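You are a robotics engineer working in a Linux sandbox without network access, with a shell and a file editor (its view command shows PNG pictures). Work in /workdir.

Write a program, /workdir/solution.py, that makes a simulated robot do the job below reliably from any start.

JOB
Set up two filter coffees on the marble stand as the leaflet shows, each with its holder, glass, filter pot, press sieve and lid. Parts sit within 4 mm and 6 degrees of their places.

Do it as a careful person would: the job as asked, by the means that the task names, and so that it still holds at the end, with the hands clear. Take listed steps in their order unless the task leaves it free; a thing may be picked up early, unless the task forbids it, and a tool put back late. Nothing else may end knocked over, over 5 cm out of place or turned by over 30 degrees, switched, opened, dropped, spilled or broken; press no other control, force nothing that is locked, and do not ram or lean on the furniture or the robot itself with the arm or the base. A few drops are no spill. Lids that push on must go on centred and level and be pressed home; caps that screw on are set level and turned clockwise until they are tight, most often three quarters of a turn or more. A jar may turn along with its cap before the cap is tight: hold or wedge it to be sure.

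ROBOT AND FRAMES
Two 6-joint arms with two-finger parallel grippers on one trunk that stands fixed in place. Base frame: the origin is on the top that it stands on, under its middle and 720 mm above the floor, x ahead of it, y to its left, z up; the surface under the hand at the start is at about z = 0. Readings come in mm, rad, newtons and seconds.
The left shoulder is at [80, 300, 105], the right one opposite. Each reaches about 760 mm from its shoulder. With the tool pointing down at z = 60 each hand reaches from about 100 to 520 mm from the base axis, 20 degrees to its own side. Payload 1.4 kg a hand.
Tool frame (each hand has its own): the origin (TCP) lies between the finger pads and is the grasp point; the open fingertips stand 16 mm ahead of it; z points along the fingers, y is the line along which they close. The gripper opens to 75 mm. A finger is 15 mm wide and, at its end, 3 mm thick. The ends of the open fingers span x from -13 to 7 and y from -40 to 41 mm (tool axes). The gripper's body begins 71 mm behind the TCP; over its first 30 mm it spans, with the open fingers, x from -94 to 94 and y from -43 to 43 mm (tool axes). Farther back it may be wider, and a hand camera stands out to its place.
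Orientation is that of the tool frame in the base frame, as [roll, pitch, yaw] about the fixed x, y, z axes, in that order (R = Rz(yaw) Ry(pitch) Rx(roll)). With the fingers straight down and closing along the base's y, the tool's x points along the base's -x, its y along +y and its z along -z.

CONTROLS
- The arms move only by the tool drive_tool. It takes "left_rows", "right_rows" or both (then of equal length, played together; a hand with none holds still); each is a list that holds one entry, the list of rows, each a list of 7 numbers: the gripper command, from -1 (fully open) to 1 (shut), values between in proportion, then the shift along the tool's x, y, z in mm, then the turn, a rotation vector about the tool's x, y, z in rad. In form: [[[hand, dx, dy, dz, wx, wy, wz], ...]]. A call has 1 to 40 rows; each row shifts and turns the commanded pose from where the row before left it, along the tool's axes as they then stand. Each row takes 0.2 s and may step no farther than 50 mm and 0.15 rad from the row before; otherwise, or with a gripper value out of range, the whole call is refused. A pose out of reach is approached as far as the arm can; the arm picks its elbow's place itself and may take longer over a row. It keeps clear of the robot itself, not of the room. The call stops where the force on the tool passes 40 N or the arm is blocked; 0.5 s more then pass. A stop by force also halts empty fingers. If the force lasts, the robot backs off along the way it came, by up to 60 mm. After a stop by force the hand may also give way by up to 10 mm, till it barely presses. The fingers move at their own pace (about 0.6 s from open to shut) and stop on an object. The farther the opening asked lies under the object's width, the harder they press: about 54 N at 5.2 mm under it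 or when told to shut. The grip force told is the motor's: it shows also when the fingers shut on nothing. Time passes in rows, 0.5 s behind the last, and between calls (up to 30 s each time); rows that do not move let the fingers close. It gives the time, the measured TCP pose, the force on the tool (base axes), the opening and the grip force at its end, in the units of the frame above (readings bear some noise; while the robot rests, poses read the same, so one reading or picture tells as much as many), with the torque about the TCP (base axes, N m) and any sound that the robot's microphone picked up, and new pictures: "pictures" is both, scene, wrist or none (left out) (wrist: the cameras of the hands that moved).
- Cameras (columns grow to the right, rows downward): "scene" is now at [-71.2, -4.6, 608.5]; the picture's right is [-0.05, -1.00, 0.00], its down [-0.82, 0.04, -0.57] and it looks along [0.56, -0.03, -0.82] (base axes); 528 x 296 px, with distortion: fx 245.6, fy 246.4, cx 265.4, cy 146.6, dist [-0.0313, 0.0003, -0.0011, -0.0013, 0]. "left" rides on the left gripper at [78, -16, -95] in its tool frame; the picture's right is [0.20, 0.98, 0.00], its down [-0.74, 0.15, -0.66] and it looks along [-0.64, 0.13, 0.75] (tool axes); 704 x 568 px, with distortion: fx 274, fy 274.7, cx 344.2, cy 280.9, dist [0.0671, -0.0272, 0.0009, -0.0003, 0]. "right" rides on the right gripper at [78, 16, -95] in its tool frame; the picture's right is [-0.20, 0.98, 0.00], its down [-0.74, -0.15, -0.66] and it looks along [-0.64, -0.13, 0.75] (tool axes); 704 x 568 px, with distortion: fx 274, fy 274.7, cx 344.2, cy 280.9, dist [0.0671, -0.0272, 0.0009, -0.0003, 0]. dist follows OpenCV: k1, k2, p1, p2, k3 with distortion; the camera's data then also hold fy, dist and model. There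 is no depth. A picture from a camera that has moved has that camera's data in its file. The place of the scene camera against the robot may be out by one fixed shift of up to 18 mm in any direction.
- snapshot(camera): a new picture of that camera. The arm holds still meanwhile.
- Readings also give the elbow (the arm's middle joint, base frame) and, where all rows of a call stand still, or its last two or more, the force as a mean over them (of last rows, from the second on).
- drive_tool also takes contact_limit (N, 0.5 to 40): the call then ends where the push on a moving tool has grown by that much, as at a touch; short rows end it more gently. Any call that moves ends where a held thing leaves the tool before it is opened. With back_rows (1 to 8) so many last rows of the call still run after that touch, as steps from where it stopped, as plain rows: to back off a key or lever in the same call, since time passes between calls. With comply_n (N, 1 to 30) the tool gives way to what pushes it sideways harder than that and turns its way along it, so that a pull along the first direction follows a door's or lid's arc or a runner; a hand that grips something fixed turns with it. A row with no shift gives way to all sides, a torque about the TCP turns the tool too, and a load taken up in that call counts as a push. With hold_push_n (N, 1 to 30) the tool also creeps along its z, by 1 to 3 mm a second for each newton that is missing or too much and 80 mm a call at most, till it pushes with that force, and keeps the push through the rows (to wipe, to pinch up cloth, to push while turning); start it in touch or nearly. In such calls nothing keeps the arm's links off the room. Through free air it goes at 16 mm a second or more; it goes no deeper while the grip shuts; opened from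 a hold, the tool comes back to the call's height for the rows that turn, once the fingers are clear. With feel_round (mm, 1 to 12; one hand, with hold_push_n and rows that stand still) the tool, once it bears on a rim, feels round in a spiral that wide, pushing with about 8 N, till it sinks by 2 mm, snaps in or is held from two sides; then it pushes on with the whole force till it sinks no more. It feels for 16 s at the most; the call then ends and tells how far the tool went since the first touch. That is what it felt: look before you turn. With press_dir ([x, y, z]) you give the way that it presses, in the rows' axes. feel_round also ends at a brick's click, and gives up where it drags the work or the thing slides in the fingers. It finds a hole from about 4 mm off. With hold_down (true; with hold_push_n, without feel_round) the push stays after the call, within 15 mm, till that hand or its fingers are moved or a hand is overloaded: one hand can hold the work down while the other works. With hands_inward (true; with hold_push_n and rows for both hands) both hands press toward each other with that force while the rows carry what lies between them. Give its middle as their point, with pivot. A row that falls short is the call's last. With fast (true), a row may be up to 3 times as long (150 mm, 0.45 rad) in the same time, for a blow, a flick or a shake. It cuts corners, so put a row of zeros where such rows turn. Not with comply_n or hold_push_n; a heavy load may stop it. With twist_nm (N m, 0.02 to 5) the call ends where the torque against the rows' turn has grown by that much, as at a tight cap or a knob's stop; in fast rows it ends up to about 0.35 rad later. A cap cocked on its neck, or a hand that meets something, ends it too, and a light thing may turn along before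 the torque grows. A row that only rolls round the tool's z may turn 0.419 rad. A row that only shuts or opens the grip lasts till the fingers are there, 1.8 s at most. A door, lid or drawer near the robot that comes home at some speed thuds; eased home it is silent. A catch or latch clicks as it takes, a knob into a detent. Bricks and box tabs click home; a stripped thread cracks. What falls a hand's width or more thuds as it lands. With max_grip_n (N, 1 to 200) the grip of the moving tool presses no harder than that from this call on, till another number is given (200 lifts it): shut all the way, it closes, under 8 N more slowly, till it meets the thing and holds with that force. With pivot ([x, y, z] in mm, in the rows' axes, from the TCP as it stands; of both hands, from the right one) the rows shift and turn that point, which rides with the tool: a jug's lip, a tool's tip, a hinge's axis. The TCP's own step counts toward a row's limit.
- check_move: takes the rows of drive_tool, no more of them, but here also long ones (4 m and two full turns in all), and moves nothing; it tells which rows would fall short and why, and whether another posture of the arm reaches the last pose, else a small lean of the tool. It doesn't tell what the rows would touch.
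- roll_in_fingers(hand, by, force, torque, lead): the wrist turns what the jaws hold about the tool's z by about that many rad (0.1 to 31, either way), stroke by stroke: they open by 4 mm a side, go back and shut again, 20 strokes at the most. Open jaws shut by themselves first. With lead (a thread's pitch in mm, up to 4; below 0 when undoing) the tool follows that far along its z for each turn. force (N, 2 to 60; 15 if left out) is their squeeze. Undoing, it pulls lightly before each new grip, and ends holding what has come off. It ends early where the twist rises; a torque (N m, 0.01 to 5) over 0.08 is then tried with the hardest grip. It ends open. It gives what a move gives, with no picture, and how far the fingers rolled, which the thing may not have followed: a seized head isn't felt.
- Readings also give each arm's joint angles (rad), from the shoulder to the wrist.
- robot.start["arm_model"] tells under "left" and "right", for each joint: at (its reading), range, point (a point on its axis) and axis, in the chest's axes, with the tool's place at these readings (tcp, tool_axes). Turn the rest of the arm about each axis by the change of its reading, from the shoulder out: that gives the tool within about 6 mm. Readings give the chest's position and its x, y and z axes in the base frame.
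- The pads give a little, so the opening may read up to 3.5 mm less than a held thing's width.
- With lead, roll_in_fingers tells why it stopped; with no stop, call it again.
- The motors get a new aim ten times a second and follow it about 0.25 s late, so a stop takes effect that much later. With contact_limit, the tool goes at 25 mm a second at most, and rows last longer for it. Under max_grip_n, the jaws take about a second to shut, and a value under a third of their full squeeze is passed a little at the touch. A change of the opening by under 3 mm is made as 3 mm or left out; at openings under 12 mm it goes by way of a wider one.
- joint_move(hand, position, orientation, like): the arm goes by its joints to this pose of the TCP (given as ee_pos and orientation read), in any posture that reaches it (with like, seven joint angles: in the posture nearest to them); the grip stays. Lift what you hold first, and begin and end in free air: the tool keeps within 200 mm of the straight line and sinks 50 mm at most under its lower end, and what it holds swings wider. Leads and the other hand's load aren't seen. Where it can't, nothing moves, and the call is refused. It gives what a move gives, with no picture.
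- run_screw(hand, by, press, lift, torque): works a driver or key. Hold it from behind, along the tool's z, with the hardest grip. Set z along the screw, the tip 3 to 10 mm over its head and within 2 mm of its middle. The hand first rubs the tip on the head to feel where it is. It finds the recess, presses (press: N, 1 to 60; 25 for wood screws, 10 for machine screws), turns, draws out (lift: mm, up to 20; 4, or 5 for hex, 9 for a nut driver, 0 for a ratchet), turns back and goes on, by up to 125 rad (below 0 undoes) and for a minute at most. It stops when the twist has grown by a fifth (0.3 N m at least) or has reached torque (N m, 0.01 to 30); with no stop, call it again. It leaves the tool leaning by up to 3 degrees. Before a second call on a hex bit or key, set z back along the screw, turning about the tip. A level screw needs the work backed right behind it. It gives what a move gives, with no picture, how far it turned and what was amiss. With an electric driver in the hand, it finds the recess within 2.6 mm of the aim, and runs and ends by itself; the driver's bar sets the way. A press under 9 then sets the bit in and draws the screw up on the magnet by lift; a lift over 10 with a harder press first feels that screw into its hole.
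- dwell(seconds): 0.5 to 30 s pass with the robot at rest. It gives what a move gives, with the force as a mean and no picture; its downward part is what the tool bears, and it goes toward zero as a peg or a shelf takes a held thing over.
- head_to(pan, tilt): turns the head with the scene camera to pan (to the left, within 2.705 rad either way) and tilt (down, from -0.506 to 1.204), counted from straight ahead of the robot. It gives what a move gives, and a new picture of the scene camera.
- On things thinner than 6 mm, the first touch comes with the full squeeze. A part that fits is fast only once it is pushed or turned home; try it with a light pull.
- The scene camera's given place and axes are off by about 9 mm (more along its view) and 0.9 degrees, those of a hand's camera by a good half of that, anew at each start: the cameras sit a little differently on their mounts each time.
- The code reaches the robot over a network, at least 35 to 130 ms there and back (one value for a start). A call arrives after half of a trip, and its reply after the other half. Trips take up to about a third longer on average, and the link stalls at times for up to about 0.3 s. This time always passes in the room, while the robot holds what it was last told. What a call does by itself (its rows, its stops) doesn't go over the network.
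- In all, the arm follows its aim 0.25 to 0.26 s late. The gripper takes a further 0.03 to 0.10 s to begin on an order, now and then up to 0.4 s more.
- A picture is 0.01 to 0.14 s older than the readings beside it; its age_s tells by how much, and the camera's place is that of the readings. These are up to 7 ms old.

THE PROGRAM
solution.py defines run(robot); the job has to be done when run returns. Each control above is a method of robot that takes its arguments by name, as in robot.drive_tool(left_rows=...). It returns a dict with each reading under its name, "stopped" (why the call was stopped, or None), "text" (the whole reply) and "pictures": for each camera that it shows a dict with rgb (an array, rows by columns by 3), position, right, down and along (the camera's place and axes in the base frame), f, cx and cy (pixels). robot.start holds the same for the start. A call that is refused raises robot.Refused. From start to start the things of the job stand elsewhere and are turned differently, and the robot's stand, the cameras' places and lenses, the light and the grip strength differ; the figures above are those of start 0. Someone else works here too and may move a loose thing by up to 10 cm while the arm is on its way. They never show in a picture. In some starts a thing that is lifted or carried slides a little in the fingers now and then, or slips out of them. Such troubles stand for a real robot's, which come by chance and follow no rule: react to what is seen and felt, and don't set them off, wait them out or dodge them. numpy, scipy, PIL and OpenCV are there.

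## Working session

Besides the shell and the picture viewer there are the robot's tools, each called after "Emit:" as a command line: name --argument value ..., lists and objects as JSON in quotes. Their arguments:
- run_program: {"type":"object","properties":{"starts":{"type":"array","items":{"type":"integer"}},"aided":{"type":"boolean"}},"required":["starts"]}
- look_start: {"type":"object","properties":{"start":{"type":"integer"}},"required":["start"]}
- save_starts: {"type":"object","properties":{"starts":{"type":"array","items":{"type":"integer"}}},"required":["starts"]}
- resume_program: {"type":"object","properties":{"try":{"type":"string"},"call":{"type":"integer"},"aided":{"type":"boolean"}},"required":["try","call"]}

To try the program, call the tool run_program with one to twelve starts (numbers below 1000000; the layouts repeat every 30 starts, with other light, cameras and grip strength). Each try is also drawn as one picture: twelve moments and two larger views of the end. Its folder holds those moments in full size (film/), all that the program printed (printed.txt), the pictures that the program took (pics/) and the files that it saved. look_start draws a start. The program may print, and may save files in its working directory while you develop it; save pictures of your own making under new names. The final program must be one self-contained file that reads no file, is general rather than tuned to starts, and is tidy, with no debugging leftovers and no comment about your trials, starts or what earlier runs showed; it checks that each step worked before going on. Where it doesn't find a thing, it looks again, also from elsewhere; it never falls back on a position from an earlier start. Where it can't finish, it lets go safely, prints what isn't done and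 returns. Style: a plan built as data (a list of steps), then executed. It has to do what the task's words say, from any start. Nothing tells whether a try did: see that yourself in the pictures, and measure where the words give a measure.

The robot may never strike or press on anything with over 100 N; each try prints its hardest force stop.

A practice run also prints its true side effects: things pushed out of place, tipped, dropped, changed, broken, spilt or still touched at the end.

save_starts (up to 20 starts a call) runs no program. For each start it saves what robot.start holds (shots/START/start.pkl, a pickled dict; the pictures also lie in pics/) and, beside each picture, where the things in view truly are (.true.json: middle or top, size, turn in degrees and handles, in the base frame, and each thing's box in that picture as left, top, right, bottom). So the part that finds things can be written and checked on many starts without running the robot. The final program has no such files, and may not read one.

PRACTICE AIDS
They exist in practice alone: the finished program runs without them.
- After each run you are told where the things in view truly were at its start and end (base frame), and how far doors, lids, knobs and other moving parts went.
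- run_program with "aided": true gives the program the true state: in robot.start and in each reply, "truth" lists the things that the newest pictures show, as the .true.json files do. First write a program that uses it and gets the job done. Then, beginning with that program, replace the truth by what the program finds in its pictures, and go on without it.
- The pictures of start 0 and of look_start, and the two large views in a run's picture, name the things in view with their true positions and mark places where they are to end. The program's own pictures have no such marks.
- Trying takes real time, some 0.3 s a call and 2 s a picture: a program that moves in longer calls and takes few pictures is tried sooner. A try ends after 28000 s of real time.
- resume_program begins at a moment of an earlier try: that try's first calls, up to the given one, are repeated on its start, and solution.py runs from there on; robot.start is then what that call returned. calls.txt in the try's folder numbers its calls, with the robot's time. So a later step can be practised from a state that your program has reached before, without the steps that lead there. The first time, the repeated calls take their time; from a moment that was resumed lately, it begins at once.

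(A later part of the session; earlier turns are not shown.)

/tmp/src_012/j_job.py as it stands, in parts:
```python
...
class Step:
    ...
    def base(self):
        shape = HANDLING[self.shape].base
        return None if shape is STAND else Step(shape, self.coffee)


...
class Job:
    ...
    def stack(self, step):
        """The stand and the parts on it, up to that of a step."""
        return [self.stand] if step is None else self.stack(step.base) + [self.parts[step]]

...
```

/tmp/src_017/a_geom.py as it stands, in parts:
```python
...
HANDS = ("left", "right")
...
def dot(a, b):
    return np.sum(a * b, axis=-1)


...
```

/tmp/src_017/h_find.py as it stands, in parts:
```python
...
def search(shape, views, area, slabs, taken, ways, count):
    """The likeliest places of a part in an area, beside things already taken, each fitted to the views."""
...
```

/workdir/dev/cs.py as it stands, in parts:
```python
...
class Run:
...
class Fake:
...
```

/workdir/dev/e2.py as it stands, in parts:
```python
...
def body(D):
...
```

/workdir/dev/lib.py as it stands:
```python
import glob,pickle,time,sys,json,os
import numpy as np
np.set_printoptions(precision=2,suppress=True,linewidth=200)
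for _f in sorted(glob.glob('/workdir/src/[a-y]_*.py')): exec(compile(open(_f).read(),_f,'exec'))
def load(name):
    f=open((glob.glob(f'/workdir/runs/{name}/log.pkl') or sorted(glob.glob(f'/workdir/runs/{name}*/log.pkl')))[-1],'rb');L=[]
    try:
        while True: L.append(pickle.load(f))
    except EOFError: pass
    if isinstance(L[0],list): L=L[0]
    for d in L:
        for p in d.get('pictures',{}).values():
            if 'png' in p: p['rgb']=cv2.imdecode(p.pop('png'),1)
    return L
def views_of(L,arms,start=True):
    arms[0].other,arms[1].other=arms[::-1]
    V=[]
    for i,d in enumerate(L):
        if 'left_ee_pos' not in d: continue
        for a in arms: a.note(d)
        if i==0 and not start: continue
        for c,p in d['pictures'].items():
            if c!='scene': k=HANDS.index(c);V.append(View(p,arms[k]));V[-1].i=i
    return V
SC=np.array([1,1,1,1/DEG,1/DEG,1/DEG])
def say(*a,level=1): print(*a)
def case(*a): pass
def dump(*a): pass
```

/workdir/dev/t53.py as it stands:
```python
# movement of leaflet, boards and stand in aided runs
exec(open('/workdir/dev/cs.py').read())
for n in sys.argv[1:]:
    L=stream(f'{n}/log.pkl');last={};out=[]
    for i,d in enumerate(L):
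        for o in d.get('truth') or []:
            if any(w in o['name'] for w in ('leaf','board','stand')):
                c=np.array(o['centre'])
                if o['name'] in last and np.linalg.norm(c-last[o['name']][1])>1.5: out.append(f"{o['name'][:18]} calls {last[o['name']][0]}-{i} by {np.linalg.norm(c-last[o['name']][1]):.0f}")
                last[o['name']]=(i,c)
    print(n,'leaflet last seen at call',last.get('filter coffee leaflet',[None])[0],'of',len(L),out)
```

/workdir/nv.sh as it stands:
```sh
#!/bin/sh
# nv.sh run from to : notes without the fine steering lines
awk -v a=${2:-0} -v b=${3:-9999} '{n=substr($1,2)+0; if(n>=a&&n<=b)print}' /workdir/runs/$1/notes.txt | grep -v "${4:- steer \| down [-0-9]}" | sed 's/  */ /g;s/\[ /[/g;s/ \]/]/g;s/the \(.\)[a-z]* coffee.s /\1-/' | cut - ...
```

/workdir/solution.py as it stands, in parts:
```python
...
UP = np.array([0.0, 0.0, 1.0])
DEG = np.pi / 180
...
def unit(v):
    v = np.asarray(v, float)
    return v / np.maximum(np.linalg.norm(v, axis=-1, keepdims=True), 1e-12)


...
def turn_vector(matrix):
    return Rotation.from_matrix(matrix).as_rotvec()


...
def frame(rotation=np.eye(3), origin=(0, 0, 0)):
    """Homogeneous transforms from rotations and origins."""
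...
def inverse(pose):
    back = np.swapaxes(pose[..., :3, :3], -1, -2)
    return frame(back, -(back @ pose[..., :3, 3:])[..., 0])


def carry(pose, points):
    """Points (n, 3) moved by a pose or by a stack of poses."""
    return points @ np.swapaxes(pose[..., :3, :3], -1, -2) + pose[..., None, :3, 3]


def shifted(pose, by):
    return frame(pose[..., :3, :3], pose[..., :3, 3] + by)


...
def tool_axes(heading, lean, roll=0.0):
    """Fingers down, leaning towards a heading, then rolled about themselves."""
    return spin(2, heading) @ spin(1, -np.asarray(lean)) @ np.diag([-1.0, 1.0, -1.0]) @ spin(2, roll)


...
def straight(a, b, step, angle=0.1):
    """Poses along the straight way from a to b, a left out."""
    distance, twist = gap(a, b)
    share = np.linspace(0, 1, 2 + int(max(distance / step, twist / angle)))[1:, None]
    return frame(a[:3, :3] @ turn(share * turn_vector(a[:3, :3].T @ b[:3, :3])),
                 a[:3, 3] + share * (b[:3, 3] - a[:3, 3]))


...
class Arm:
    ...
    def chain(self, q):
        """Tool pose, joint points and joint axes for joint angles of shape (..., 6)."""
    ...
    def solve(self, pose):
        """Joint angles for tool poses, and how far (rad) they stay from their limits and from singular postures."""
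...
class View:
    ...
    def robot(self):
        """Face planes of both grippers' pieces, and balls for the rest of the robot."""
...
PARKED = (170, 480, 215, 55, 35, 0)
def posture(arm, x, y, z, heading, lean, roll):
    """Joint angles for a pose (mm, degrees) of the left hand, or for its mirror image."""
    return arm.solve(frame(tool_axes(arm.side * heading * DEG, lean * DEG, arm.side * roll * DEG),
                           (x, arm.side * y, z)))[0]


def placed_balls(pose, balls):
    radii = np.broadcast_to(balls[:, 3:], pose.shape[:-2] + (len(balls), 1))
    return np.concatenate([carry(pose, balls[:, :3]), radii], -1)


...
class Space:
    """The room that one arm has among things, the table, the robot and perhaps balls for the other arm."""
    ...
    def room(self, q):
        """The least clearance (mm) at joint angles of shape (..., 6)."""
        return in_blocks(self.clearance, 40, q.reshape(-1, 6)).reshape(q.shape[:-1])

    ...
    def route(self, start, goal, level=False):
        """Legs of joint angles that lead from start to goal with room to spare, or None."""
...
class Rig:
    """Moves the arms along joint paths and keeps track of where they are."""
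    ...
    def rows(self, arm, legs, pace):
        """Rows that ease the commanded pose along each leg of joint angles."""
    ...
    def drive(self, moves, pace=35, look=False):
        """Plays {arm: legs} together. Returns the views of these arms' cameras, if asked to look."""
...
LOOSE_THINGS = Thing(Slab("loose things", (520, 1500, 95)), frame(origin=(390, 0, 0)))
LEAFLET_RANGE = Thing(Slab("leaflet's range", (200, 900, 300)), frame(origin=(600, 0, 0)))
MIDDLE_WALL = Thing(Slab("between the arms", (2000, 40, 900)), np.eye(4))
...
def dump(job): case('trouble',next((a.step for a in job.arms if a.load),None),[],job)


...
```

Emit:
run_program --starts '[14,16,20,22,24,25,26,27]' --aided true

```text
start 14: the program ran to its end; ended at 1109 s after 430 calls; force stops 0; side effects: none; picture: runs/019_start14/film.png
truly, at the start (base frame, mm): marble stand middle [277.0, -20.0, 9.0], turned -3.0 degrees; glass holder middle [213.0, 369.0, 34.0], turned 150.0 degrees; coffee glass middle [398.0, 380.0, 50.0], turned -34.0 degrees; filter pot middle [405.0, 199.0, 39.0], turned 80.0 degrees; press sieve middle [511.0, 384.0, 23.0], turned -136.0 degrees; filter lid middle [272.0, 187.0, 26.0], turned -134.0 degrees; glass holder middle [298.0, -279.0, 34.0], turned -11.0 degrees; coffee glass middle [494.0, -331.0, 50.0], turned -136.0 degrees; filter pot middle [438.0, -189.0, 39.0], turned 20.0 degrees; press sieve middle [336.0, -140.0, 27.0], turned -173.0 degrees; filter lid middle [243.0, -184.0, 26.0], turned -41.0 degrees; left filter coffee parts board middle [357.0, 285.0, 5.0], turned -90.0 degrees; right filter coffee parts board middle [353.0, -247.0, 5.0], turned -82.0 degrees; filter coffee leaflet middle [626.0, 37.0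, 133.0], turned -91.0 degrees
truly, at the end (base frame, mm): marble stand middle [277.0, -20.0, 9.0], turned -3.0 degrees; glass holder middle [211.0, -16.0, 32.0], turned 176.0 degrees; coffee glass middle [221.0, -17.0, 52.0], turned -63.0 degrees; filter pot middle [221.0, -17.0, 113.0], turned -88.0 degrees; filter lid middle [221.0, -15.0, 151.0], turned -114.0 degrees; glass holder middle [343.0, -24.0, 32.0], turned -3.0 degrees; coffee glass middle [333.0, -23.0, 52.0], turned -102.0 degrees; filter pot middle [333.0, -22.0, 113.0], turned 97.0 degrees; filter lid middle [333.0, -23.0, 151.0], turned -59.0 degrees; left filter coffee parts board middle [357.0, 285.0, 5.0], turned -90.0 degrees; right filter coffee parts board middle [353.0, -247.0, 5.0], turned -82.0 degrees
Both filter coffees are set up.
calls 430 pics 151 wall 1599 robot 986 cpu 244 mem 294

start 16: the program ran to its end; ended at 1351 s after 471 calls; force stops 0; side effects: none; picture: runs/019_start16/film.png
truly, at the start (base frame, mm): marble stand middle [324.0, 91.0, 9.0], turned 12.0 degrees; glass holder middle [218.0, 348.0, 34.0], turned 105.0 degrees; coffee glass middle [468.0, 397.0, 50.0], turned 56.0 degrees; filter pot middle [382.0, 265.0, 39.0], turned -33.0 degrees; press sieve middle [307.0, 418.0, 27.0], turned -38.0 degrees; filter lid middle [230.0, 237.0, 26.0], turned -87.0 degrees; glass holder middle [281.0, -247.0, 34.0], turned -91.0 degrees; coffee glass middle [450.0, -388.0, 27.0], turned 155.0 degrees; filter pot middle [413.0, -84.0, 39.0], turned -73.0 degrees; press sieve middle [488.0, -193.0, 27.0], turned 72.0 degrees; filter lid middle [183.0, -143.0, 16.0], turned -137.0 degrees; left filter coffee parts board middle [345.0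, 331.0, 5.0], turned -81.0 degrees; right filter coffee parts board middle [357.0, -187.0, 5.0], turned -91.0 degrees; filter coffee leaflet middle [622.0, 70.0, 133.0], turned -90.0 degrees
truly, at the end (base frame, mm): marble stand middle [324.0, 91.0, 9.0], turned 12.0 degrees; glass holder middle [389.0, 104.0, 32.0], turned 12.0 degrees; coffee glass middle [379.0, 103.0, 52.0], turned 25.0 degrees; filter pot middle [378.0, 102.0, 113.0], turned -91.0 degrees; filter lid middle [378.0, 102.0, 151.0], turned -130.0 degrees; glass holder middle [259.0, 78.0, 32.0], turned -167.0 degrees; coffee glass middle [268.0, 80.0, 52.0], turned -106.0 degrees; filter pot middle [269.0, 81.0, 113.0], turned -86.0 degrees; filter lid middle [269.0, 80.0, 151.0], turned -107.0 degrees; left filter coffee parts board middle [345.0, 331.0, 5.0], turned -81.0 degrees; right filter coffee parts board middle [357.0, -187.0, 5.0], turned -91.0 degrees
No hand can move the left coffee's holder.
The left coffee's holder is not where it was.
The left coffee's holder is not where it was.
A move was cut short: stopped in row 7 (left hand): the held thing left the tool; the commanded pose is now the measured one.
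Both filter coffees are set up.
calls 471 pics 168 wall 1894 robot 1178 cpu 334 mem 294

start 20: the program ran to its end; ended at 783 s after 342 calls; force stops 0; side effects: none; picture: runs/019_start20/film.png
truly, at the start (base frame, mm): marble stand middle [375.0, 5.0, 9.0], turned -4.0 degrees; glass holder middle [212.0, 267.0, 34.0], turned -128.0 degrees; coffee glass middle [494.0, 359.0, 45.0], turned 111.0 degrees; filter pot middle [416.0, 137.0, 39.0], turned 93.0 degrees; press sieve middle [342.0, 328.0, 27.0], turned 29.0 degrees; filter lid middle [197.0, 132.0, 24.0], turned -25.0 degrees; glass holder middle [281.0, -351.0, 34.0], turned -92.0 degrees; coffee glass middle [368.0, -362.0, 50.0], turned 53.0 degrees; filter pot middle [491.0, -301.0, 39.0], turned 166.0 degrees; press sieve middle [374.0, -209.0, 27.0], turned 87.0 degrees; filter lid middle [279.0, -192.0, 26.0], turned -80.0 degrees; right filter coffee parts board middle [357.0, -294.0, 5.0], turned -92.0 degrees; left filter coffee parts board middle [342.0, 215.0, 5.0], turned -88.0 degrees; filter coffee leaflet middle [619.0, -1.0, 133.0], turned -89.0 degrees
truly, at the end (base frame, mm): marble stand middle [376.0, 5.0, 9.0], turned -4.0 degrees; glass holder middle [310.0, 11.0, 32.0], turned 176.0 degrees; coffee glass middle [320.0, 9.0, 52.0], turned 35.0 degrees; filter pot middle [321.0, 9.0, 113.0], turned 28.0 degrees; filter lid middle [321.0, 8.0, 151.0], turned -104.0 degrees; glass holder middle [442.0, 1.0, 32.0], turned -3.0 degrees; coffee glass middle [431.0, 1.0, 52.0], turned 93.0 degrees; filter pot middle [431.0, 1.0, 113.0], turned -160.0 degrees; filter lid middle [431.0, 0.0, 151.0], turned -130.0 degrees; right filter coffee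 parts board middle [357.0, -294.0, 5.0], turned -92.0 degrees; left filter coffee parts board middle [342.0, 215.0, 5.0], turned -88.0 degrees
Both filter coffees are set up.
calls 342 pics 121 wall 1303 robot 724 cpu 212 mem 283

start 22: the program ran to its end; ended at 1046 s after 387 calls; force stops 0; side effects: none; picture: runs/019_start22/film.png
truly, at the start (base frame, mm): marble stand middle [246.0, 30.0, 9.0], turned 7.0 degrees; glass holder middle [274.0, 285.0, 34.0], turned 95.0 degrees; coffee glass middle [455.0, 334.0, 50.0], turned 100.0 degrees; filter pot middle [464.0, 196.0, 35.0], turned 165.0 degrees; press sieve middle [332.0, 197.0, 27.0], turned 69.0 degrees; filter lid middle [190.0, 251.0, 21.0], turned -153.0 degrees; glass holder middle [292.0, -328.0, 34.0], turned -87.0 degrees; coffee glass middle [480.0, -320.0, 50.0], turned 150.0 degrees; filter pot middle [448.0, -154.0, 39.0], turned -91.0 degrees; press sieve middle [370.0, -363.0, 27.0], turned 35.0 degrees; filter lid middle [241.0, -201.0, 26.0], turned 36.0 degrees; left filter coffee parts board middle [343.0, 317.0, 5.0], turned -81.0 degrees; right filter coffee parts board middle [363.0, -264.0, 5.0], turned -87.0 degrees; filter coffee leaflet middle [622.0, 20.0, 133.0], turned -90.0 degrees
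truly, at the end (base frame, mm): marble stand middle [247.0, 31.0, 9.0], turned 7.0 degrees; glass holder middle [312.0, 38.0, 32.0], turned 8.0 degrees; coffee glass middle [302.0, 38.0, 52.0], turned 53.0 degrees; filter pot middle [303.0, 38.0, 113.0], turned 175.0 degrees; filter lid middle [302.0, 37.0, 151.0], turned 121.0 degrees; glass holder middle [181.0, 23.0, 32.0], turned -173.0 degrees; coffee glass middle [191.0, 24.0, 52.0], turned -145.0 degrees; filter pot middle [191.0, 25.0, 113.0], turned -26.0 degrees; filter lid middle [191.0, 25.0, 151.0], turned 102.0 degrees; left filter coffee parts board middle [343.0, 317.0, 5.0], turned -81.0 degrees; right filter coffee parts board middle [363.0, -264.0, 5.0], turned -87.0 degrees
A move was cut short: stopped in row 2 (left hand): the held thing left the tool; the commanded pose is now the measured one.
The left coffee's sieve is not exactly in its place.
A move was cut short: stopped in row 7 (right hand): the held thing left the tool; the commanded pose is now the measured one.
The left coffee's lid is not where it was.
Both filter coffees are set up.
calls 387 pics 142 wall 1479 robot 936 cpu 199 mem 291

start 24: the program ran to its end; ended at 810 s after 334 calls; force stops 0; side effects: none; picture: runs/019_start24/film.png
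truly, at the start (base frame, mm): marble stand middle [260.0, 77.0, 9.0], turned 5.0 degrees; glass holder middle [189.0, 378.0, 29.0], turned 92.0 degrees; coffee glass middle [436.0, 351.0, 50.0], turned 11.0 degrees; filter pot middle [327.0, 268.0, 39.0], turned 129.0 degrees; press sieve middle [330.0, 393.0, 27.0], turned -18.0 degrees; filter lid middle [227.0, 281.0, 26.0], turned 10.0 degrees; glass holder middle [173.0, -152.0, 28.0], turned 141.0 degrees; coffee glass middle [458.0, -299.0, 50.0], turned 6.0 degrees; filter pot middle [404.0, -66.0, 39.0], turned 150.0 degrees; press sieve middle [337.0, -246.0, 27.0], turned 76.0 degrees; filter lid middle [271.0, -116.0, 26.0], turned -92.0 degrees; left filter coffee parts board middle [358.0, 322.0, 5.0], turned -88.0 degrees; right filter coffee parts board middle [344.0, -183.0, 5.0], turned -92.0 degrees; filter coffee leaflet middle [622.0, 70.0, 133.0], turned -90.0 degrees
truly, at the end (base frame, mm): marble stand middle [260.0, 77.0, 9.0], turned 5.0 degrees; glass holder middle [325.0, 83.0, 32.0], turned 6.0 degrees; coffee glass middle [316.0, 81.0, 52.0], turned 12.0 degrees; filter pot middle [316.0, 81.0, 113.0], turned 89.0 degrees; filter lid middle [315.0, 82.0, 151.0], turned -50.0 degrees; glass holder middle [195.0, 71.0, 32.0], turned -175.0 degrees; coffee glass middle [205.0, 72.0, 52.0], turned 77.0 degrees; filter pot middle [204.0, 72.0, 113.0], turned 131.0 degrees; filter lid middle [204.0, 72.0, 151.0], turned -121.0 degrees; left filter coffee parts board middle [358.0, 322.0, 5.0], turned -88.0 degrees; right filter coffee parts board middle [344.0, -183.0, 5.0], turned -92.0 degrees
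Both filter coffees are set up.
calls 334 pics 121 wall 1335 robot 771 cpu 204 mem 299

start 25: the program ran to its end; ended at 696 s after 136 calls; force stops 0; side effects: none; picture: runs/019_start25/film.png
truly, at the start (base frame, mm): marble stand middle [368.0, -57.0, 9.0], turned 22.0 degrees; glass holder middle [259.0, 350.0, 31.0], turned 174.0 degrees; coffee glass middle [487.0, 367.0, 27.0], turned -17.0 degrees; filter pot middle [419.0, 116.0, 39.0], turned -39.0 degrees; press sieve middle [328.0, 154.0, 27.0], turned 118.0 degrees; filter lid middle [222.0, 190.0, 26.0], turned 67.0 degrees; glass holder middle [167.0, -234.0, 24.0], turned -101.0 degrees; coffee glass middle [342.0, -411.0, 50.0], turned -4.0 degrees; filter pot middle [502.0, -425.0, 34.0], turned 62.0 degrees; press sieve middle [435.0, -250.0, 27.0], turned 157.0 degrees; filter lid middle [264.0, -205.0, 26.0], turned 69.0 degrees; right filter coffee parts board middle [343.0, -294.0, 5.0], turned -89.0 degrees; left filter coffee parts board middle [330.0, 202.0, 5.0], turned -99.0 degrees; filter coffee leaflet middle [627.0, -12.0, 133.0], turned -90.0 degrees
truly, at the end (base frame, mm): marble stand middle [368.0, -57.0, 9.0], turned 22.0 degrees; glass holder middle [308.0, -81.0, 32.0], turned -157.0 degrees; coffee glass middle [487.0, 367.0, 27.0], turned -17.0 degrees; filter pot middle [419.0, 116.0, 39.0], turned -39.0 degrees; press sieve middle [328.0, 154.0, 27.0], turned 118.0 degrees; filter lid middle [222.0, 190.0, 26.0], turned 67.0 degrees; glass holder middle [145.0, -255.0, 24.0], turned -101.0 degrees; coffee glass middle [342.0, -411.0, 50.0], turned -4.0 degrees; filter pot middle [502.0, -425.0, 34.0], turned 62.0 degrees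; press sieve middle [435.0, -250.0, 27.0], turned 157.0 degrees; filter lid middle [264.0, -205.0, 26.0], turned 69.0 degrees; right filter coffee parts board middle [343.0, -294.0, 5.0], turned -89.0 degrees; left filter coffee parts board middle [330.0, 202.0, 5.0], turned -99.0 degrees
A move was cut short: out of reach.
The right coffee's holder is not where it was.
A move was cut short: out of reach.
A move was cut short: out of reach.
A move was cut short: out of reach.
A move was cut short: out of reach.
A move was cut short: out of reach.
A move was cut short: out of reach.
A move was cut short: out of reach.
A move was cut short: out of reach.
A move was cut short: out of reach.
A move was cut short: out of reach.
A move was cut short: out of reach.
A move was cut short: out of reach.
A move was cut short: out of reach.
A move was cut short: out of reach.
A move was cut short: out of reach.
A move was cut short: out of reach.
A move was cut short: out of reach.
A move was cut short: out of reach.
A move was cut short: out of reach.
A move was cut short: out of reach.
A move was cut short: out of reach.
A move was cut short: out of reach.
Not in place: the right coffee's holder, the left coffee's glass, the right coffee's glass, the left coffee's pot, the right coffee's pot, the left coffee's sieve, the right coffee's sieve, the left coffee's lid, the right coffee's lid.
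calls 136 pics 96 wall 1317 robot 502 cpu 404 mem 281

start 26: the program ran to its end; ended at 854 s after 354 calls; force stops 0; side effects: none; picture: runs/019_start26/film.png
truly, at the start (base frame, mm): marble stand middle [265.0, -128.0, 9.0], turned -62.0 degrees; glass holder middle [228.0, 297.0, 29.0], turned 146.0 degrees; coffee glass middle [483.0, 196.0, 50.0], turned -155.0 degrees; filter pot middle [439.0, 27.0, 39.0], turned -118.0 degrees; press sieve middle [352.0, 239.0, 27.0], turned -40.0 degrees; filter lid middle [248.0, 113.0, 26.0], turned 21.0 degrees; glass holder middle [183.0, -384.0, 30.0], turned -77.0 degrees; coffee glass middle [443.0, -588.0, 27.0], turned -178.0 degrees; filter pot middle [445.0, -344.0, 39.0], turned 90.0 degrees; press sieve middle [351.0, -391.0, 27.0], turned -90.0 degrees; filter lid middle [283.0, -486.0, 26.0], turned -3.0 degrees; left filter coffee parts board middle [351.0, 142.0, 5.0], turned -95.0 degrees; right filter coffee parts board middle [346.0, -391.0, 5.0], turned -90.0 degrees
truly, at the end (base frame, mm): marble stand middle [265.0, -128.0, 9.0], turned -62.0 degrees; glass holder middle [234.0, -70.0, 32.0], turned 118.0 degrees; coffee glass middle [240.0, -79.0, 52.0], turned 171.0 degrees; filter pot middle [239.0, -79.0, 113.0], turned 145.0 degrees; filter lid middle [240.0, -79.0, 151.0], turned -82.0 degrees; glass holder middle [296.0, -186.0, 32.0], turned -62.0 degrees; coffee glass middle [291.0, -176.0, 52.0], turned -10.0 degrees; filter pot middle [292.0, -176.0, 113.0], turned 117.0 degrees; filter lid middle [291.0, -177.0, 151.0], turned 124.0 degrees; right filter coffee parts board middle [346.0, -391.0, 5.0], turned -90.0 degrees; left filter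 coffee parts board middle [351.0, 142.0, 5.0], turned -95.0 degrees
Both filter coffees are set up.
calls 354 pics 127 wall 1346 robot 797 cpu 197 mem 294

start 27: the program ran to its end; ended at 813 s after 338 calls; force stops 0; side effects: none; picture: runs/019_start27/film.png
truly, at the start (base frame, mm): marble stand middle [269.0, -54.0, 9.0], turned 164.0 degrees; glass holder middle [232.0, 338.0, 34.0], turned 66.0 degrees; coffee glass middle [443.0, 303.0, 50.0], turned -163.0 degrees; filter pot middle [370.0, 181.0, 39.0], turned -170.0 degrees; press sieve middle [279.0, 220.0, 27.0], turned 137.0 degrees; filter lid middle [180.0, 192.0, 21.0], turned -134.0 degrees; glass holder middle [282.0, -355.0, 34.0], turned -90.0 degrees; coffee glass middle [358.0, -213.0, 50.0], turned -7.0 degrees; filter pot middle [462.0, -184.0, 39.0], turned -144.0 degrees; press sieve middle [438.0, -427.0, 24.0], turned 79.0 degrees; filter lid middle [192.0, -242.0, 17.0], turned -135.0 degrees; right filter coffee parts board middle [357.0, -295.0, 5.0], turned -90.0 degrees; left filter coffee parts board middle [337.0, 290.0, 5.0], turned -88.0 degrees; filter coffee leaflet middle [622.0, -30.0, 133.0], turned -90.0 degrees
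truly, at the end (base frame, mm): marble stand middle [269.0, -54.0, 9.0], turned 164.0 degrees; glass holder middle [205.0, -36.0, 32.0], turned 164.0 degrees; coffee glass middle [214.0, -40.0, 52.0], turned 156.0 degrees; filter pot middle [214.0, -39.0, 113.0], turned 90.0 degrees; filter lid middle [215.0, -38.0, 151.0], turned 167.0 degrees; glass holder middle [332.0, -72.0, 32.0], turned -16.0 degrees; coffee glass middle [323.0, -70.0, 52.0], turned 30.0 degrees; filter pot middle [323.0, -70.0, 113.0], turned -126.0 degrees; filter lid middle [322.0, -68.0, 151.0], turned -116.0 degrees; left filter coffee parts board middle [337.0, 290.0, 5.0], turned -88.0 degrees; right filter coffee parts board middle [357.0, -295.0, 5.0], turned -90.0 degrees
Both filter coffees are set up.
calls 338 pics 121 wall 1285 robot 760 cpu 175 mem 293
```

```bash
cd /workdir && ./nv.sh 019_start25 25 136 | cut -c1-150 | head -90; cat > dev/t54.py <<'E'
exec(open('/workdir/dev/cs.py').read())
R=Run(sys.argv[1])
for i,d in enumerate(R.L):
    k=[key for key in d if 'reach' in key]
    if k and int(sys.argv[2])<=i<=int(sys.argv[3]):
        h='left' if 'left' in k[0] else 'right'
        print(i,k[0],str(d[k[0]])[:260],d[h+'_ee_pos'],np.round(d[h+'_joint angles'],2),{a:len(b[0]) for a,b in d['call'][1].items() if 'rows' in a})
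E
OMP_NUM_THREADS=1 python dev/t54.py 019_start25 0 90
```

```text
[25] mount 0.99 [-2.82 2.11 3.02 -0.3 0.07 0.08]
[25] mount 0.98 [-2.15 -0.56 1.19 0.04 -0.05 0.]
[25] slabs 0.90 0.68 0.71 matches 4945
[25] found l-glass 0.58 [482.95 370.95 28.06] tilt 86
[25] found l-holder 0.69 [264.21 348.81 25.64] tilt 15
[25] found r-pot 0.75 [506.02 -422.24 33.76] tilt 17
[25] found r-glass 0.60 [345.37 -410.35 50.51] tilt 0
[25] found l-lid 0.79 [219.83 191.42 26.33] tilt 0
[25] found l-sieve 0.67 [325.5 156.87 27.37] tilt 0
[25] found r-sieve 0.66 [436.81 -247.37 27.46] tilt 0
[25] found l-pot 0.81 [417.35 119.1 38.43] tilt 0
[25] found r-holder 0.77 [170.27 -224.16 19.27] tilt 0
[25] found r-lid 0.79 [265.17 -204.49 25.86] tilt 0
[25] l-holder try 1
[25] plan 0.66 left lean 50 tilt 15 direct
[26] sight holder 0.73 moved [0.15 -0.45 0.1] tilt 14.9
[27] !! a move was cut short: out of reach
[28] l-holder try 2
[28] plan 0.58 left lean 30 tilt 15 direct
[29] sight holder 0.74 moved [-0.22 -1.52 -0.03] tilt 15.1
[30] sight holder 0.74 moved [0.57 1.04 -0.23] tilt 15.4
[34] gripped 57.8 16.4 miss [0.22 0.35 0.27]
[39] fit | holder 0.62 [-0.4 0.3 -0.5] | stand 0.88 [-0.3 0.7 0.1]
[39] gauge 0.62 slid [0.64 0.25 0.23 -1.12 0.34 -0.47]
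[42] fit | holder 0.67 [-0.9 -0.2 -0.4] | stand 0.89 [0.2 0.3 0.1]
[42] gauge 0.67 slid [1. -0.37 -0.05 -0. 0.24 0.4]
[53] lowered to -0.1
[57] fit | holder 0.77 [0.6 0.4 -0.] | stand 0.87 [-0.2 0.1 0.1]
[57] placed 0.31 [1.18 0.76 0.01 -0.08 -0.64 1.41] below []
[57] r-holder try 1
[57] plan 0.44 right lean 10 tilt 0 direct
[59] sight holder 0.13 moved [-2.74 -1.47 -1.88] tilt 0.0
[59] !! r-holder is not where it was
[60] r-holder try 2
[66] found r-holder 0.82 [147.94 -246.39 19.26] tilt 0
[66] r-holder try 3
[66] plan 0.30 right lean -10 tilt 0 stopover [200. -560. 0.] [0. 0. 1.]
[68] sight holder 0.80 moved [0.5 -0.19 -1.85] tilt 0.1
[69] !! a move was cut short: out of reach
[70] r-holder try 4
[70] plan 0.15 right lean -10 tilt 0 stopover [260. -520. 0.] [0. 0. 1.]
[71] sight holder 0.80 moved [0.27 0.16 -0.01] tilt 0.1
[72] !! a move was cut short: out of reach
[73] r-holder try 5
[73] plan 0.08 right lean -10 tilt 0 stopover [200. -480. 0.] [0. 0. 1.]
[74] sight holder 0.81 moved [-0.07 -0.1 0.] tilt 0.1
[75] !! a move was cut short: out of reach
[76] r-holder try 6
[76] plan 0.04 right lean -10 tilt 0 stopover [200. -560. 0.] [0. 0. 1.]
[77] sight holder 0.81 moved [0.24 0.03 -0.01] tilt 0.1
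[78] !! a move was cut short: out of reach
[79] r-holder try 7
[79] plan 0.03 right lean -30 tilt 0 stopover [260. -520. 0.] [0. 0. 1.]
[80] sight holder 0.80 moved [0.63 -0.07 0.09] tilt 0.0
[81] !! a move was cut short: out of reach
[82] r-holder try 8
[82] plan 0.02 right lean -10 tilt 0 stopover [260. -520. 0.] [0. 0. 1.]
[83] sight holder 0.80 moved [-0.55 -0.3 -0.05] tilt 0.1
[84] !! a move was cut short: out of reach
[85] r-holder try 9
[85] plan 0.01 right lean -30 tilt 0 stopover [200. -560. 0.] [0. 0. 1.]
[86] sight holder 0.81 moved [0.24 0.44 0.07] tilt 0.0
[87] !! a move was cut short: out of reach
[88] r-holder try 10
[88] plan 0.01 right lean -30 tilt 0 stopover [260. -520. 0.] [0. 0. 1.]
[89] sight holder 0.81 moved [0.12 -0.1 0.01] tilt 0.0
[90] !! a move was cut short: out of reach
[91] r-holder try 11
[91] plan 0.01 right lean -10 tilt 0 stopover [200. -560. 0.] [0. 0. 1.]
[92] sight holder 0.82 moved [-0.41 -0.27 -0.1] tilt 0.1
[93] sight holder 0.79 moved [-0.06 0.97 0.11] tilt 0.1
[94] !! a move was cut short: out of reach
[95] r-holder try 12
[95] plan 0.01 right lean -30 tilt 0 stopover [200. -480. 0.] [0. 0. 1.]
[96] sight holder 0.80 moved [0.55 -0.68 -0.02] tilt 0.0
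[97] !! a move was cut short: out of reach
[98] r-holder try 13
[98] plan 0.00 right lean -10 tilt 0 stopover [160. -100. 0.] [0. 0. 1.]
[99] sight holder 0.80 moved [-0.32 -0.12 -0.08] tilt 0.1
[100] !! a move was cut short: out of reach
[101] r-holder try 14
[101] plan 0.00 right lean -10 tilt 0 stopover [200. -560. 0.] [0. 0. 1.]
[102] sight holder 0.80 moved [-0.29 0.09 0.01] tilt 0.1
[103] !! a move was cut short: out of reach
[104] r-holder try 15
[104] plan 0.00 right lean -10 tilt 0 stopover [160. -100. 0.] [0. 0. 1.]
[105] sight holder 0.81 moved [0. -0.04 -0.03] tilt 0.1
[106] !! a move was cut short: out of reach
[107] r-holder try 16
[107] plan 0.00 right lean -30 tilt 0 stopover [200. -480. 0.] [0. 0. 1.]
27 left hand out of reach, approached as far as the arm can row 6 (row 6: the arm would meet the robot's body; short by 5.0 mm and 0.0 rad) [227.2, 373.3, 68.3] [-1.03 -0.47  0.    2.53  0.98  0.66 -1.2 ] {'left_rows': 12}
69 right hand out of reach, approached as far as the arm can row 6 (row 6: the arm would meet the robot's body; short by 4.0 mm and 0.0 rad) [149.8, -241.4, 69.6] [ 0.95 -0.36  0.    2.39  1.28  1.65 -0.63] {'right_rows': 7}
72 right hand out of reach, approached as far as the arm can row 5 (row 5: the arm would meet the robot's body; short by 3.0 mm and 0.0 rad) [149.5, -240.5, 67.3] [ 0.96 -0.35  0.    2.39  1.27  1.65 -0.63] {'right_rows': 6}
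75 right hand out of reach, approached as far as the arm can row 5 (row 5: the arm would meet the robot's body; short by 3.0 mm and 0.0 rad) [150.3, -242.1, 71.9] [ 0.95 -0.35  0.    2.38  1.29  1.65 -0.63] {'right_rows': 7}
78 right hand out of reach, approached as far as the arm can row 5 (row 5: the arm would meet the robot's body; short by 6.0 mm and 0.0 rad) [149.2, -242.3, 75.2] [ 0.95 -0.36  0.    2.37  1.31  1.65 -0.63] {'right_rows': 7}
81 right hand out of reach, approached as far as the arm can row 5 (row 5: the arm would meet the robot's body; short by 7.0 mm and 0.0 rad) [141.9, -225.5, 76.0] [ 1.35 -0.08  0.    2.32  1.37  1.82 -0.54] {'right_rows': 7}
84 right hand out of reach, approached as far as the arm can row 5 (row 5: the arm would meet the robot's body; short by 4.0 mm and 0.0 rad) [153.0, -243.2, 67.0] [ 0.93 -0.36  0.    2.39  1.26  1.66 -0.65] {'right_rows': 6}
87 right hand out of reach, approached as far as the arm can row 5 (row 5: the arm would meet the robot's body; short by 5.0 mm and 0.0 rad) [143.4, -229.2, 74.3] [ 1.33 -0.08  0.    2.33  1.37  1.82 -0.55] {'right_rows': 7}
90 right hand out of reach, approached as far as the arm can row 3 (row 3: the arm would meet the robot's body; short by 4.0 mm and 0.0 rad) [141.8, -224.8, 75.9] [ 1.34 -0.08  0.    2.31  1.37  1.82 -0.54] {'right_rows': 6}
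```

```bash
cd /workdir && for s in 14 16 20 22; do echo "== $s"; grep -h "SAB\|!!\|plan .*stopover\|plan 0.00\|found.*tilt [0-9][0-9]\|in seat" runs/019_start$s/notes.txt | grep -v " fit " | sed 's/  */ /g' | cut -c1-150; done; OMP_NUM_THREADS=1 python dev/t53.py runs/019*
```

```text
== 14
[25] found the left coffee's sieve 0.67 [510.58 392.7 24.27] tilt 17
[25] SAB the right coffee's holder 85 40.157152667288415 0.25869671898217717
[46] found the right coffee's holder 0.66 [ 328.19 -421.17 29.42] tilt 91
[46] SAB landed 90.88340954895527
[46] SAB the left coffee's pot 95 32.68932198571681 0.6703076183259681
[68] found the left coffee's pot 0.69 [374.63 259.49 41.6 ] tilt 94
[68] SAB landed 94.44967078855302
[68] SAB the left coffee's pot 172 52.309778926615834 0.0
[94] plan 0.38 right lean -40 tilt 91 stopover [ 300. -480. 0.] [0. 0. 1.]
[272] plan 0.28 left lean 40 tilt 17 stopover [400. 140. 0.] [0. 0. 1.]
== 16
[25] found the right coffee's glass 0.64 [ 441.46 -390.07 27.61] tilt 86
[25] SAB the left coffee's holder 85 32.157152667288415 0.49839949938864014
[43] found the left coffee's holder 0.65 [234.08 532.56 30.97] tilt 90
[43] SAB landed 89.88694203037481
[43] SAB the left coffee's holder 160 53.30343777245177 0.2573468092275678
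[70] found the left coffee's holder 0.73 [133.87 2.94 23.87] tilt 171
[70] SAB landed 170.74654649481667
[70] SAB the right coffee's lid 100 47.818926652424935 0.0
[70] plan 0.00 left lean -180 tilt 171 direct
[70] plan 0.00 left lean -180 tilt 171 direct
[70] !! no hand can move the left coffee's holder
[77] found the left coffee's holder 0.70 [133.45 2.96 23.34] tilt 171
[77] plan 0.27 left lean -130 tilt 171 stopover [222.63 540.97 29.1 ] [ 1. -0.06 0. ]
[104] plan 0.30 left lean 70 tilt 90 stopover [314.21 549.57 18.32] [ 0.33 -0.55 0.77]
[129] !! the left coffee's holder is not where it was
[139] !! the left coffee's holder is not where it was
[153] !! a move was cut short: stopped in row 7 (left hand): the held thing left the tool; the commanded pose is now the measured one
== 20
[25] found the left coffee's glass 0.65 [503.45 347.85 45.71] tilt 15
[25] found the left coffee's lid 0.81 [200.88 129.11 24.28] tilt 24
[25] SAB the right coffee's lid 100 47.818926652424935 0.0
[25] SAB the left coffee's lid 98 48.22477901105986 0.0
[25] SAB the left coffee's sieve 95 43.0396442108108 0.0
== 22
[25] found the left coffee's lid 0.78 [194.55 251.36 21. ] tilt 13
[25] found the left coffee's pot 0.81 [467.72 191.7 34.28] tilt 19
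[218] !! a move was cut short: stopped in row 2 (left hand): the held thing left the tool; the commanded pose is now the measured one
[226] in seat? 0.69 [ 1.17 1.95 -0.25 4.1 -1.01 0.01]
[226] !! the left coffee's sieve is not exactly in its place
[306] !! a move was cut short: stopped in row 7 (right hand): the held thing left the tool; the commanded pose is now the measured one
[315] found the left coffee's lid 0.86 [194.52 254.88 21.38] tilt 13
[318] !! the left coffee's lid is not where it was
runs/019_start14 leaflet last seen at call 429 of 431 []
runs/019_start16 leaflet last seen at call 470 of 472 []
runs/019_start20 leaflet last seen at call 341 of 343 []
runs/019_start22 leaflet last seen at call 385 of 388 []
runs/019_start24 leaflet last seen at call 333 of 335 []
runs/019_start25 leaflet last seen at call 66 of 137 []
runs/019_start26 leaflet last seen at call 353 of 355 []
runs/019_start27 leaflet last seen at call 337 of 339 []
```

```bash
cd /workdir && cat > dev/probe_body.py <<'E'


def say(*a): pass
def run(robot):
    import pickle
    rig=Rig(robot);out=[];rng=np.random.default_rng(int(abs(robot.start['left_ee_pos'][0]*10)))
    rig.drive({arm: [arm.q - np.outer((0, 0.15), np.eye(6)[1])] for arm in rig.arms})
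    rig.drive({arm:Space(arm,[LOOSE_THINGS,LEAFLET_RANGE,MIDDLE_WALL]).route(arm.q,posture(arm,*PARKED)) for arm in rig.arms})
    for n in range(900):
        arm=rig.arms[n%2];sp=Space(arm,[])
        while True:
            r=rng.uniform(55,230);a=rng.uniform(-1.9,1.9)
            tool=frame(tool_axes(rng.uniform(-3.2,3.2),rng.uniform(0,70)*DEG*rng.uniform(0.3,1),rng.uniform(-3.2,3.2)),[arm.base[0]+r*np.cos(a),arm.base[1]+r*np.sin(a),rng.uniform(15,130)])
            q,spare=arm.solve(tool)
            if spare<0.03 or not -25<sp.room(q)<22 or (placed_balls(tool,sp.hand)[:,2].min()<8): continue
            far=shifted(tool,130*unit((tool[:3,3]-arm.base)*(1,1,0)+carry(tool,arm.hub)[0]*(1,1,0)-arm.base*(1,1,0))+40*UP)
            q2,s2=arm.solve(far)
            if s2<0.05 or sp.room(q2)<30: continue
            qs,ss=arm.solve(straight(far,tool,5,1)[-27:])
            if ss.min()>0.02 and np.abs(np.diff(qs,axis=0)).max()<0.25: break
        qs=np.vstack([np.linspace(arm.solve(arm.aim)[0],q2,13)[1:],qs]);aim=arm.aim;rows=[]
        for pose in arm.chain(qs)[0]:
            step,aim=inverse(aim)@pose,pose;rows.append([-1.0,*map(float,step[:3,3]),*map(float,turn_vector(step[:3,:3]))])
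        try: rep=robot.check_move(**{arm.hand+'_rows':[rows]})
        except robot.Refused as e: rep={'text':'refused '+str(e)}
        out.append((arm.hand,qs,{k:v for k,v in rep.items() if k!='pictures'}))
        if n<3: print(rep['text'][:700])
    pickle.dump((out,{k:v for k,v in robot.start.items()}),open('probe.pkl','wb'))
E
cat src/[a-j]_*.py dev/probe_body.py > solution.py; python -m py_compile solution.py
```

```text
(no output)
```

Emit:
run_program --starts '[25,2]' --aided true

```text
start 25: the program ran to its end; ended at 102 s after 902 calls; force stops 0; side effects: none; picture: runs/020_start25/film.png
truly, at the start (base frame, mm): marble stand middle [368.0, -57.0, 9.0], turned 22.0 degrees; glass holder middle [259.0, 350.0, 31.0], turned 174.0 degrees; coffee glass middle [487.0, 367.0, 27.0], turned -17.0 degrees; filter pot middle [419.0, 116.0, 39.0], turned -39.0 degrees; press sieve middle [328.0, 154.0, 27.0], turned 118.0 degrees; filter lid middle [222.0, 190.0, 26.0], turned 67.0 degrees; glass holder middle [167.0, -234.0, 24.0], turned -101.0 degrees; coffee glass middle [342.0, -411.0, 50.0], turned -4.0 degrees; filter pot middle [502.0, -425.0, 34.0], turned 62.0 degrees; press sieve middle [435.0, -250.0, 27.0], turned 157.0 degrees; filter lid middle [264.0, -205.0, 26.0], turned 69.0 degrees; right filter coffee parts board middle [343.0, -294.0, 5.0], turned -89.0 degrees; left filter coffee parts board middle [330.0, 202.0, 5.0], turned -99.0 degrees; filter coffee leaflet middle [627.0, -12.0, 133.0], turned -90.0 degrees
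truly, at the end (base frame, mm): marble stand middle [368.0, -57.0, 9.0], turned 22.0 degrees; glass holder middle [259.0, 350.0, 31.0], turned 174.0 degrees; coffee glass middle [487.0, 367.0, 27.0], turned -17.0 degrees; filter pot middle [419.0, 116.0, 39.0], turned -39.0 degrees; press sieve middle [328.0, 154.0, 27.0], turned 118.0 degrees; filter lid middle [222.0, 190.0, 26.0], turned 67.0 degrees; glass holder middle [167.0, -234.0, 24.0], turned -101.0 degrees; coffee glass middle [342.0, -411.0, 50.0], turned -4.0 degrees; filter pot middle [502.0, -425.0, 34.0], turned 62.0 degrees; press sieve middle [435.0, -250.0, 27.0], turned 157.0 degrees; filter lid middle [264.0, -205.0, 26.0], turned 69.0 degrees; right filter coffee parts board middle [343.0, -294.0, 5.0], turned -89.0 degrees; left filter coffee parts board middle [330.0, 202.0, 5.0], turned -99.0 degrees
left hand would fall short: row 30, 31, 32, 33, 34, 35, 36, 37, 38, 39 (row 30: the arm would meet the robot's body; short by 5.0 mm and 0.0 rad; no clear posture reaches the last pose from here)
right hand would fall short: row 36, 37, 38, 39 (row 36: the arm would meet the robot's body; short by 3.0 mm and 0.0 rad; no clear posture reaches the last pose from here)
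every row is in reach

start 2: the program ran to its end; ended at 71 s after 902 calls; force stops 0; side effects: none; picture: runs/020_start2/film.png
truly, at the start (base frame, mm): marble stand middle [329.0, 0.0, 9.0], turned -13.0 degrees; glass holder middle [215.0, 366.0, 34.0], turned 52.0 degrees; coffee glass middle [384.0, 441.0, 27.0], turned -25.0 degrees; filter pot middle [289.0, 152.0, 39.0], turned 18.0 degrees; press sieve middle [442.0, 304.0, 27.0], turned -144.0 degrees; filter lid middle [182.0, 257.0, 26.0], turned -57.0 degrees; glass holder middle [239.0, -360.0, 34.0], turned 66.0 degrees; coffee glass middle [417.0, -292.0, 50.0], turned 71.0 degrees; filter pot middle [342.0, -153.0, 39.0], turned -48.0 degrees; press sieve middle [337.0, -376.0, 23.0], turned 83.0 degrees; filter lid middle [182.0, -228.0, 26.0], turned 85.0 degrees; left filter coffee parts board middle [291.0, 265.0, 5.0], turned -106.0 degrees; right filter coffee parts board middle [305.0, -240.0, 5.0], turned -93.0 degrees; filter coffee leaflet middle [572.0, 20.0, 133.0], turned -90.0 degrees
truly, at the end (base frame, mm): marble stand middle [329.0, 0.0, 9.0], turned -13.0 degrees; glass holder middle [215.0, 366.0, 34.0], turned 52.0 degrees; coffee glass middle [384.0, 441.0, 27.0], turned -25.0 degrees; filter pot middle [289.0, 152.0, 39.0], turned 18.0 degrees; press sieve middle [442.0, 304.0, 27.0], turned -144.0 degrees; filter lid middle [182.0, 257.0, 26.0], turned -57.0 degrees; glass holder middle [239.0, -360.0, 34.0], turned 66.0 degrees; coffee glass middle [417.0, -292.0, 50.0], turned 71.0 degrees; filter pot middle [342.0, -153.0, 39.0], turned -48.0 degrees; press sieve middle [337.0, -376.0, 23.0], turned 83.0 degrees; filter lid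 middle [182.0, -228.0, 26.0], turned 85.0 degrees; left filter coffee parts board middle [291.0, 265.0, 5.0], turned -106.0 degrees; right filter coffee parts board middle [305.0, -240.0, 5.0], turned -93.0 degrees
left hand would fall short: row 36, 37, 38, 39 (row 36: the arm would meet the robot's body; short by 4.0 mm and 0.0 rad; no clear posture reaches the last pose from here)
every row is in reach
left hand would fall short: row 38, 39 (row 38: the arm would meet the robot's body; short by 4.0 mm and 0.0 rad; no clear posture reaches the last pose from here; it does with the tool turned by [0.297, 0.419, -0.035] rad about the base axes)
```

```bash
cd /workdir && cat > dev/t55.py <<'E'
exec(open('/workdir/dev/cs.py').read())
import re,collections
B=[];F=[];why_=collections.Counter()
for n in ('020_start25','020_start2'):
    out,start=pickle.load(open(f'runs/{n}/probe.pkl','rb'));arms=Rig(Fake(start)).arms
    for hand,qs,rep in out:
        arm=arms[HANDS.index(hand)];m=re.search(r'\(row (\d+): ([^;]*); short by ([\d.]+) mm',rep['text'])
        why_[m and m[2]]+=1
        if not m: F+=[(arm,q) for q in qs[[-1,-4,-8]]];continue
        k=int(m[1])-1
        if 'body' in m[2] and k>13:
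            step=np.linalg.norm((arm.chain(qs[k])[0]-arm.chain(qs[k-1])[0])[:3,3]);s=min(float(m[3])/step,1.5)
            B.append((arm,qs[k]+(qs[k-1]-qs[k])*s))
print(why_,len(B),len(F))
def feats(arm,q):
    tool,points,_=arm.chain(q);return tool,points
pickle.dump(([(a.hand,q,*feats(a,q),a.base) for a,q in B],[(a.hand,q,*feats(a,q),a.base) for a,q in F]),open('/tmp/body.pkl','wb'))
r=np.array([Space(a,[]).room(q) for a,q in B]);print('room at boundary',np.percentile(r,[0,5,25,50,75,90,95,99,100]))
r=np.array([Space(a,[]).room(q) for a,q in F]);print('room free',np.percentile(r,[0,5,25,50,75,90,95,99,100]))
print(arms[0].points-arms[0].base,arms[0].hub)
import matplotlib;matplotlib.use('Agg');import matplotlib.pyplot as P
E
OMP_NUM_THREADS=1 python dev/t55.py 2>&1 | tail -20
```

```text
Counter({None: 979, "the arm would meet the robot's body": 821}) 820 2937
room at boundary [-22.68 -13.04   2.28   7.24  11.65  23.46  28.75  35.23  40.63]
room free [-22.45  -4.48  10.81  18.19  25.45  34.24  41.84  51.04  55.29]
[[  0.     0.     0.  ]
 [ 20.    -0.07  40.9 ]
 [ 20.    -0.05 304.91]
 [264.99  -0.07 364.94]
 [338.99  -0.03 404.47]
 [374.32   0.02 364.98]] [[ -44.      0.05 -166.29]]
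Traceback (most recent call last):
  File "/workdir/dev/t55.py", line 21, in <module>
    import matplotlib;matplotlib.use('Agg');import matplotlib.pyplot as P
    ^^^^^^^^^^^^^^^^^
ModuleNotFoundError: No module named 'matplotlib'
```

```bash
cd /workdir && cat > dev/t56.py <<'E'
exec(open('/workdir/dev/lib.py').read())
from scipy.optimize import least_squares
B,F=pickle.load(open('/tmp/body.pkl','rb'))
class A: side=1
def prep(D):
    T=np.array([shifted(d[2],-d[4]*(1,1,0)) for d in D]);P=np.array([d[3]-d[4]*(1,1,0) for d in D]);s=np.array([1 if d[0]=='left' else -1 for d in D]);return T,P,s
TB,PB,sB=prep(B);TF,PF,sF=prep(F);print(B[0][4])
def seg(p,a,b):
    d=b-a;t=np.clip(dot(p-a,d)/dot(d,d),0,1);return np.linalg.norm(p-a-t[...,None]*d,axis=-1)
def pts(T,s,X): return np.einsum('nij,nkj->nki',T[:,:3,:3],X[None]*np.stack([1+0*s,s,1+0*s],1)[:,None])+T[:,None,:3,3]
groups={'tip':np.array([(0,y,14) for y in(-39,39)]),'mid':np.array([(x,y,-20) for y in(-42,42) for x in(-25,5)]),'root':np.array([(x,y,-60) for y in(-55,55) for x in(-90,5)]),
 'palm':np.array([(x,y,-100) for y in(-28,28) for x in(-78,-12)]),'cam':np.array([(92,-19,-111)]),'neck':np.array([(-44,0,z) for z in(-120,-160,-210)])}
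for T,P,s,n in((TB,PB,sB,'bound'),(TF,PF,sF,'free')):
  for g,X in groups.items():
    p=pts(T,s,X);d0=seg(p,np.zeros(3),np.array([0,0,105.])).min(1);d1=seg(p,P[:,1,None],P[:,2,None]).min(1)
    print(n,g,'base',np.percentile(d0,[0,1,5,15,30,50]).round(),'upper',np.percentile(d1,[0,1,5,15,30,50]).round())
E
OMP_NUM_THREADS=1 python dev/t56.py
```

```text
[ 60.1 300.1  64. ]
bound tip base [ 58.  67.  72.  78.  86. 104.] upper [ 50.  54.  59.  68.  84. 104.]
bound mid base [58. 65. 69. 74. 80. 94.] upper [47. 49. 52. 56. 65. 81.]
bound root base [51. 64. 69. 74. 77. 84.] upper [47. 51. 54. 57. 60. 68.]
bound palm base [ 66.  85.  98. 108. 116. 123.] upper [ 56.  69.  80.  91.  99. 105.]
bound cam base [ 66.  70.  75.  88. 108. 141.] upper [ 42.  47.  53.  60.  78. 118.]
bound neck base [ 94. 117. 135. 147. 157. 164.] upper [ 78. 101. 119. 130. 139. 146.]
free tip base [ 48.  74.  89. 106. 125. 150.] upper [ 52.  62.  77.  96. 118. 145.]
free mid base [ 55.  72.  85. 100. 119. 142.] upper [ 48.  56.  67.  84. 104. 128.]
free root base [ 60.  73.  83.  98. 115. 136.] upper [ 52.  57.  67.  81.  97. 118.]
free palm base [ 66.  99. 117. 133. 149. 167.] upper [ 54.  83. 100. 114. 129. 146.]
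free cam base [ 70.  82.  93. 107. 122. 144.] upper [ 44.  51.  62.  74.  87. 110.]
free neck base [100. 129. 155. 172. 189. 208.] upper [ 83. 114. 138. 154. 170. 186.]
```

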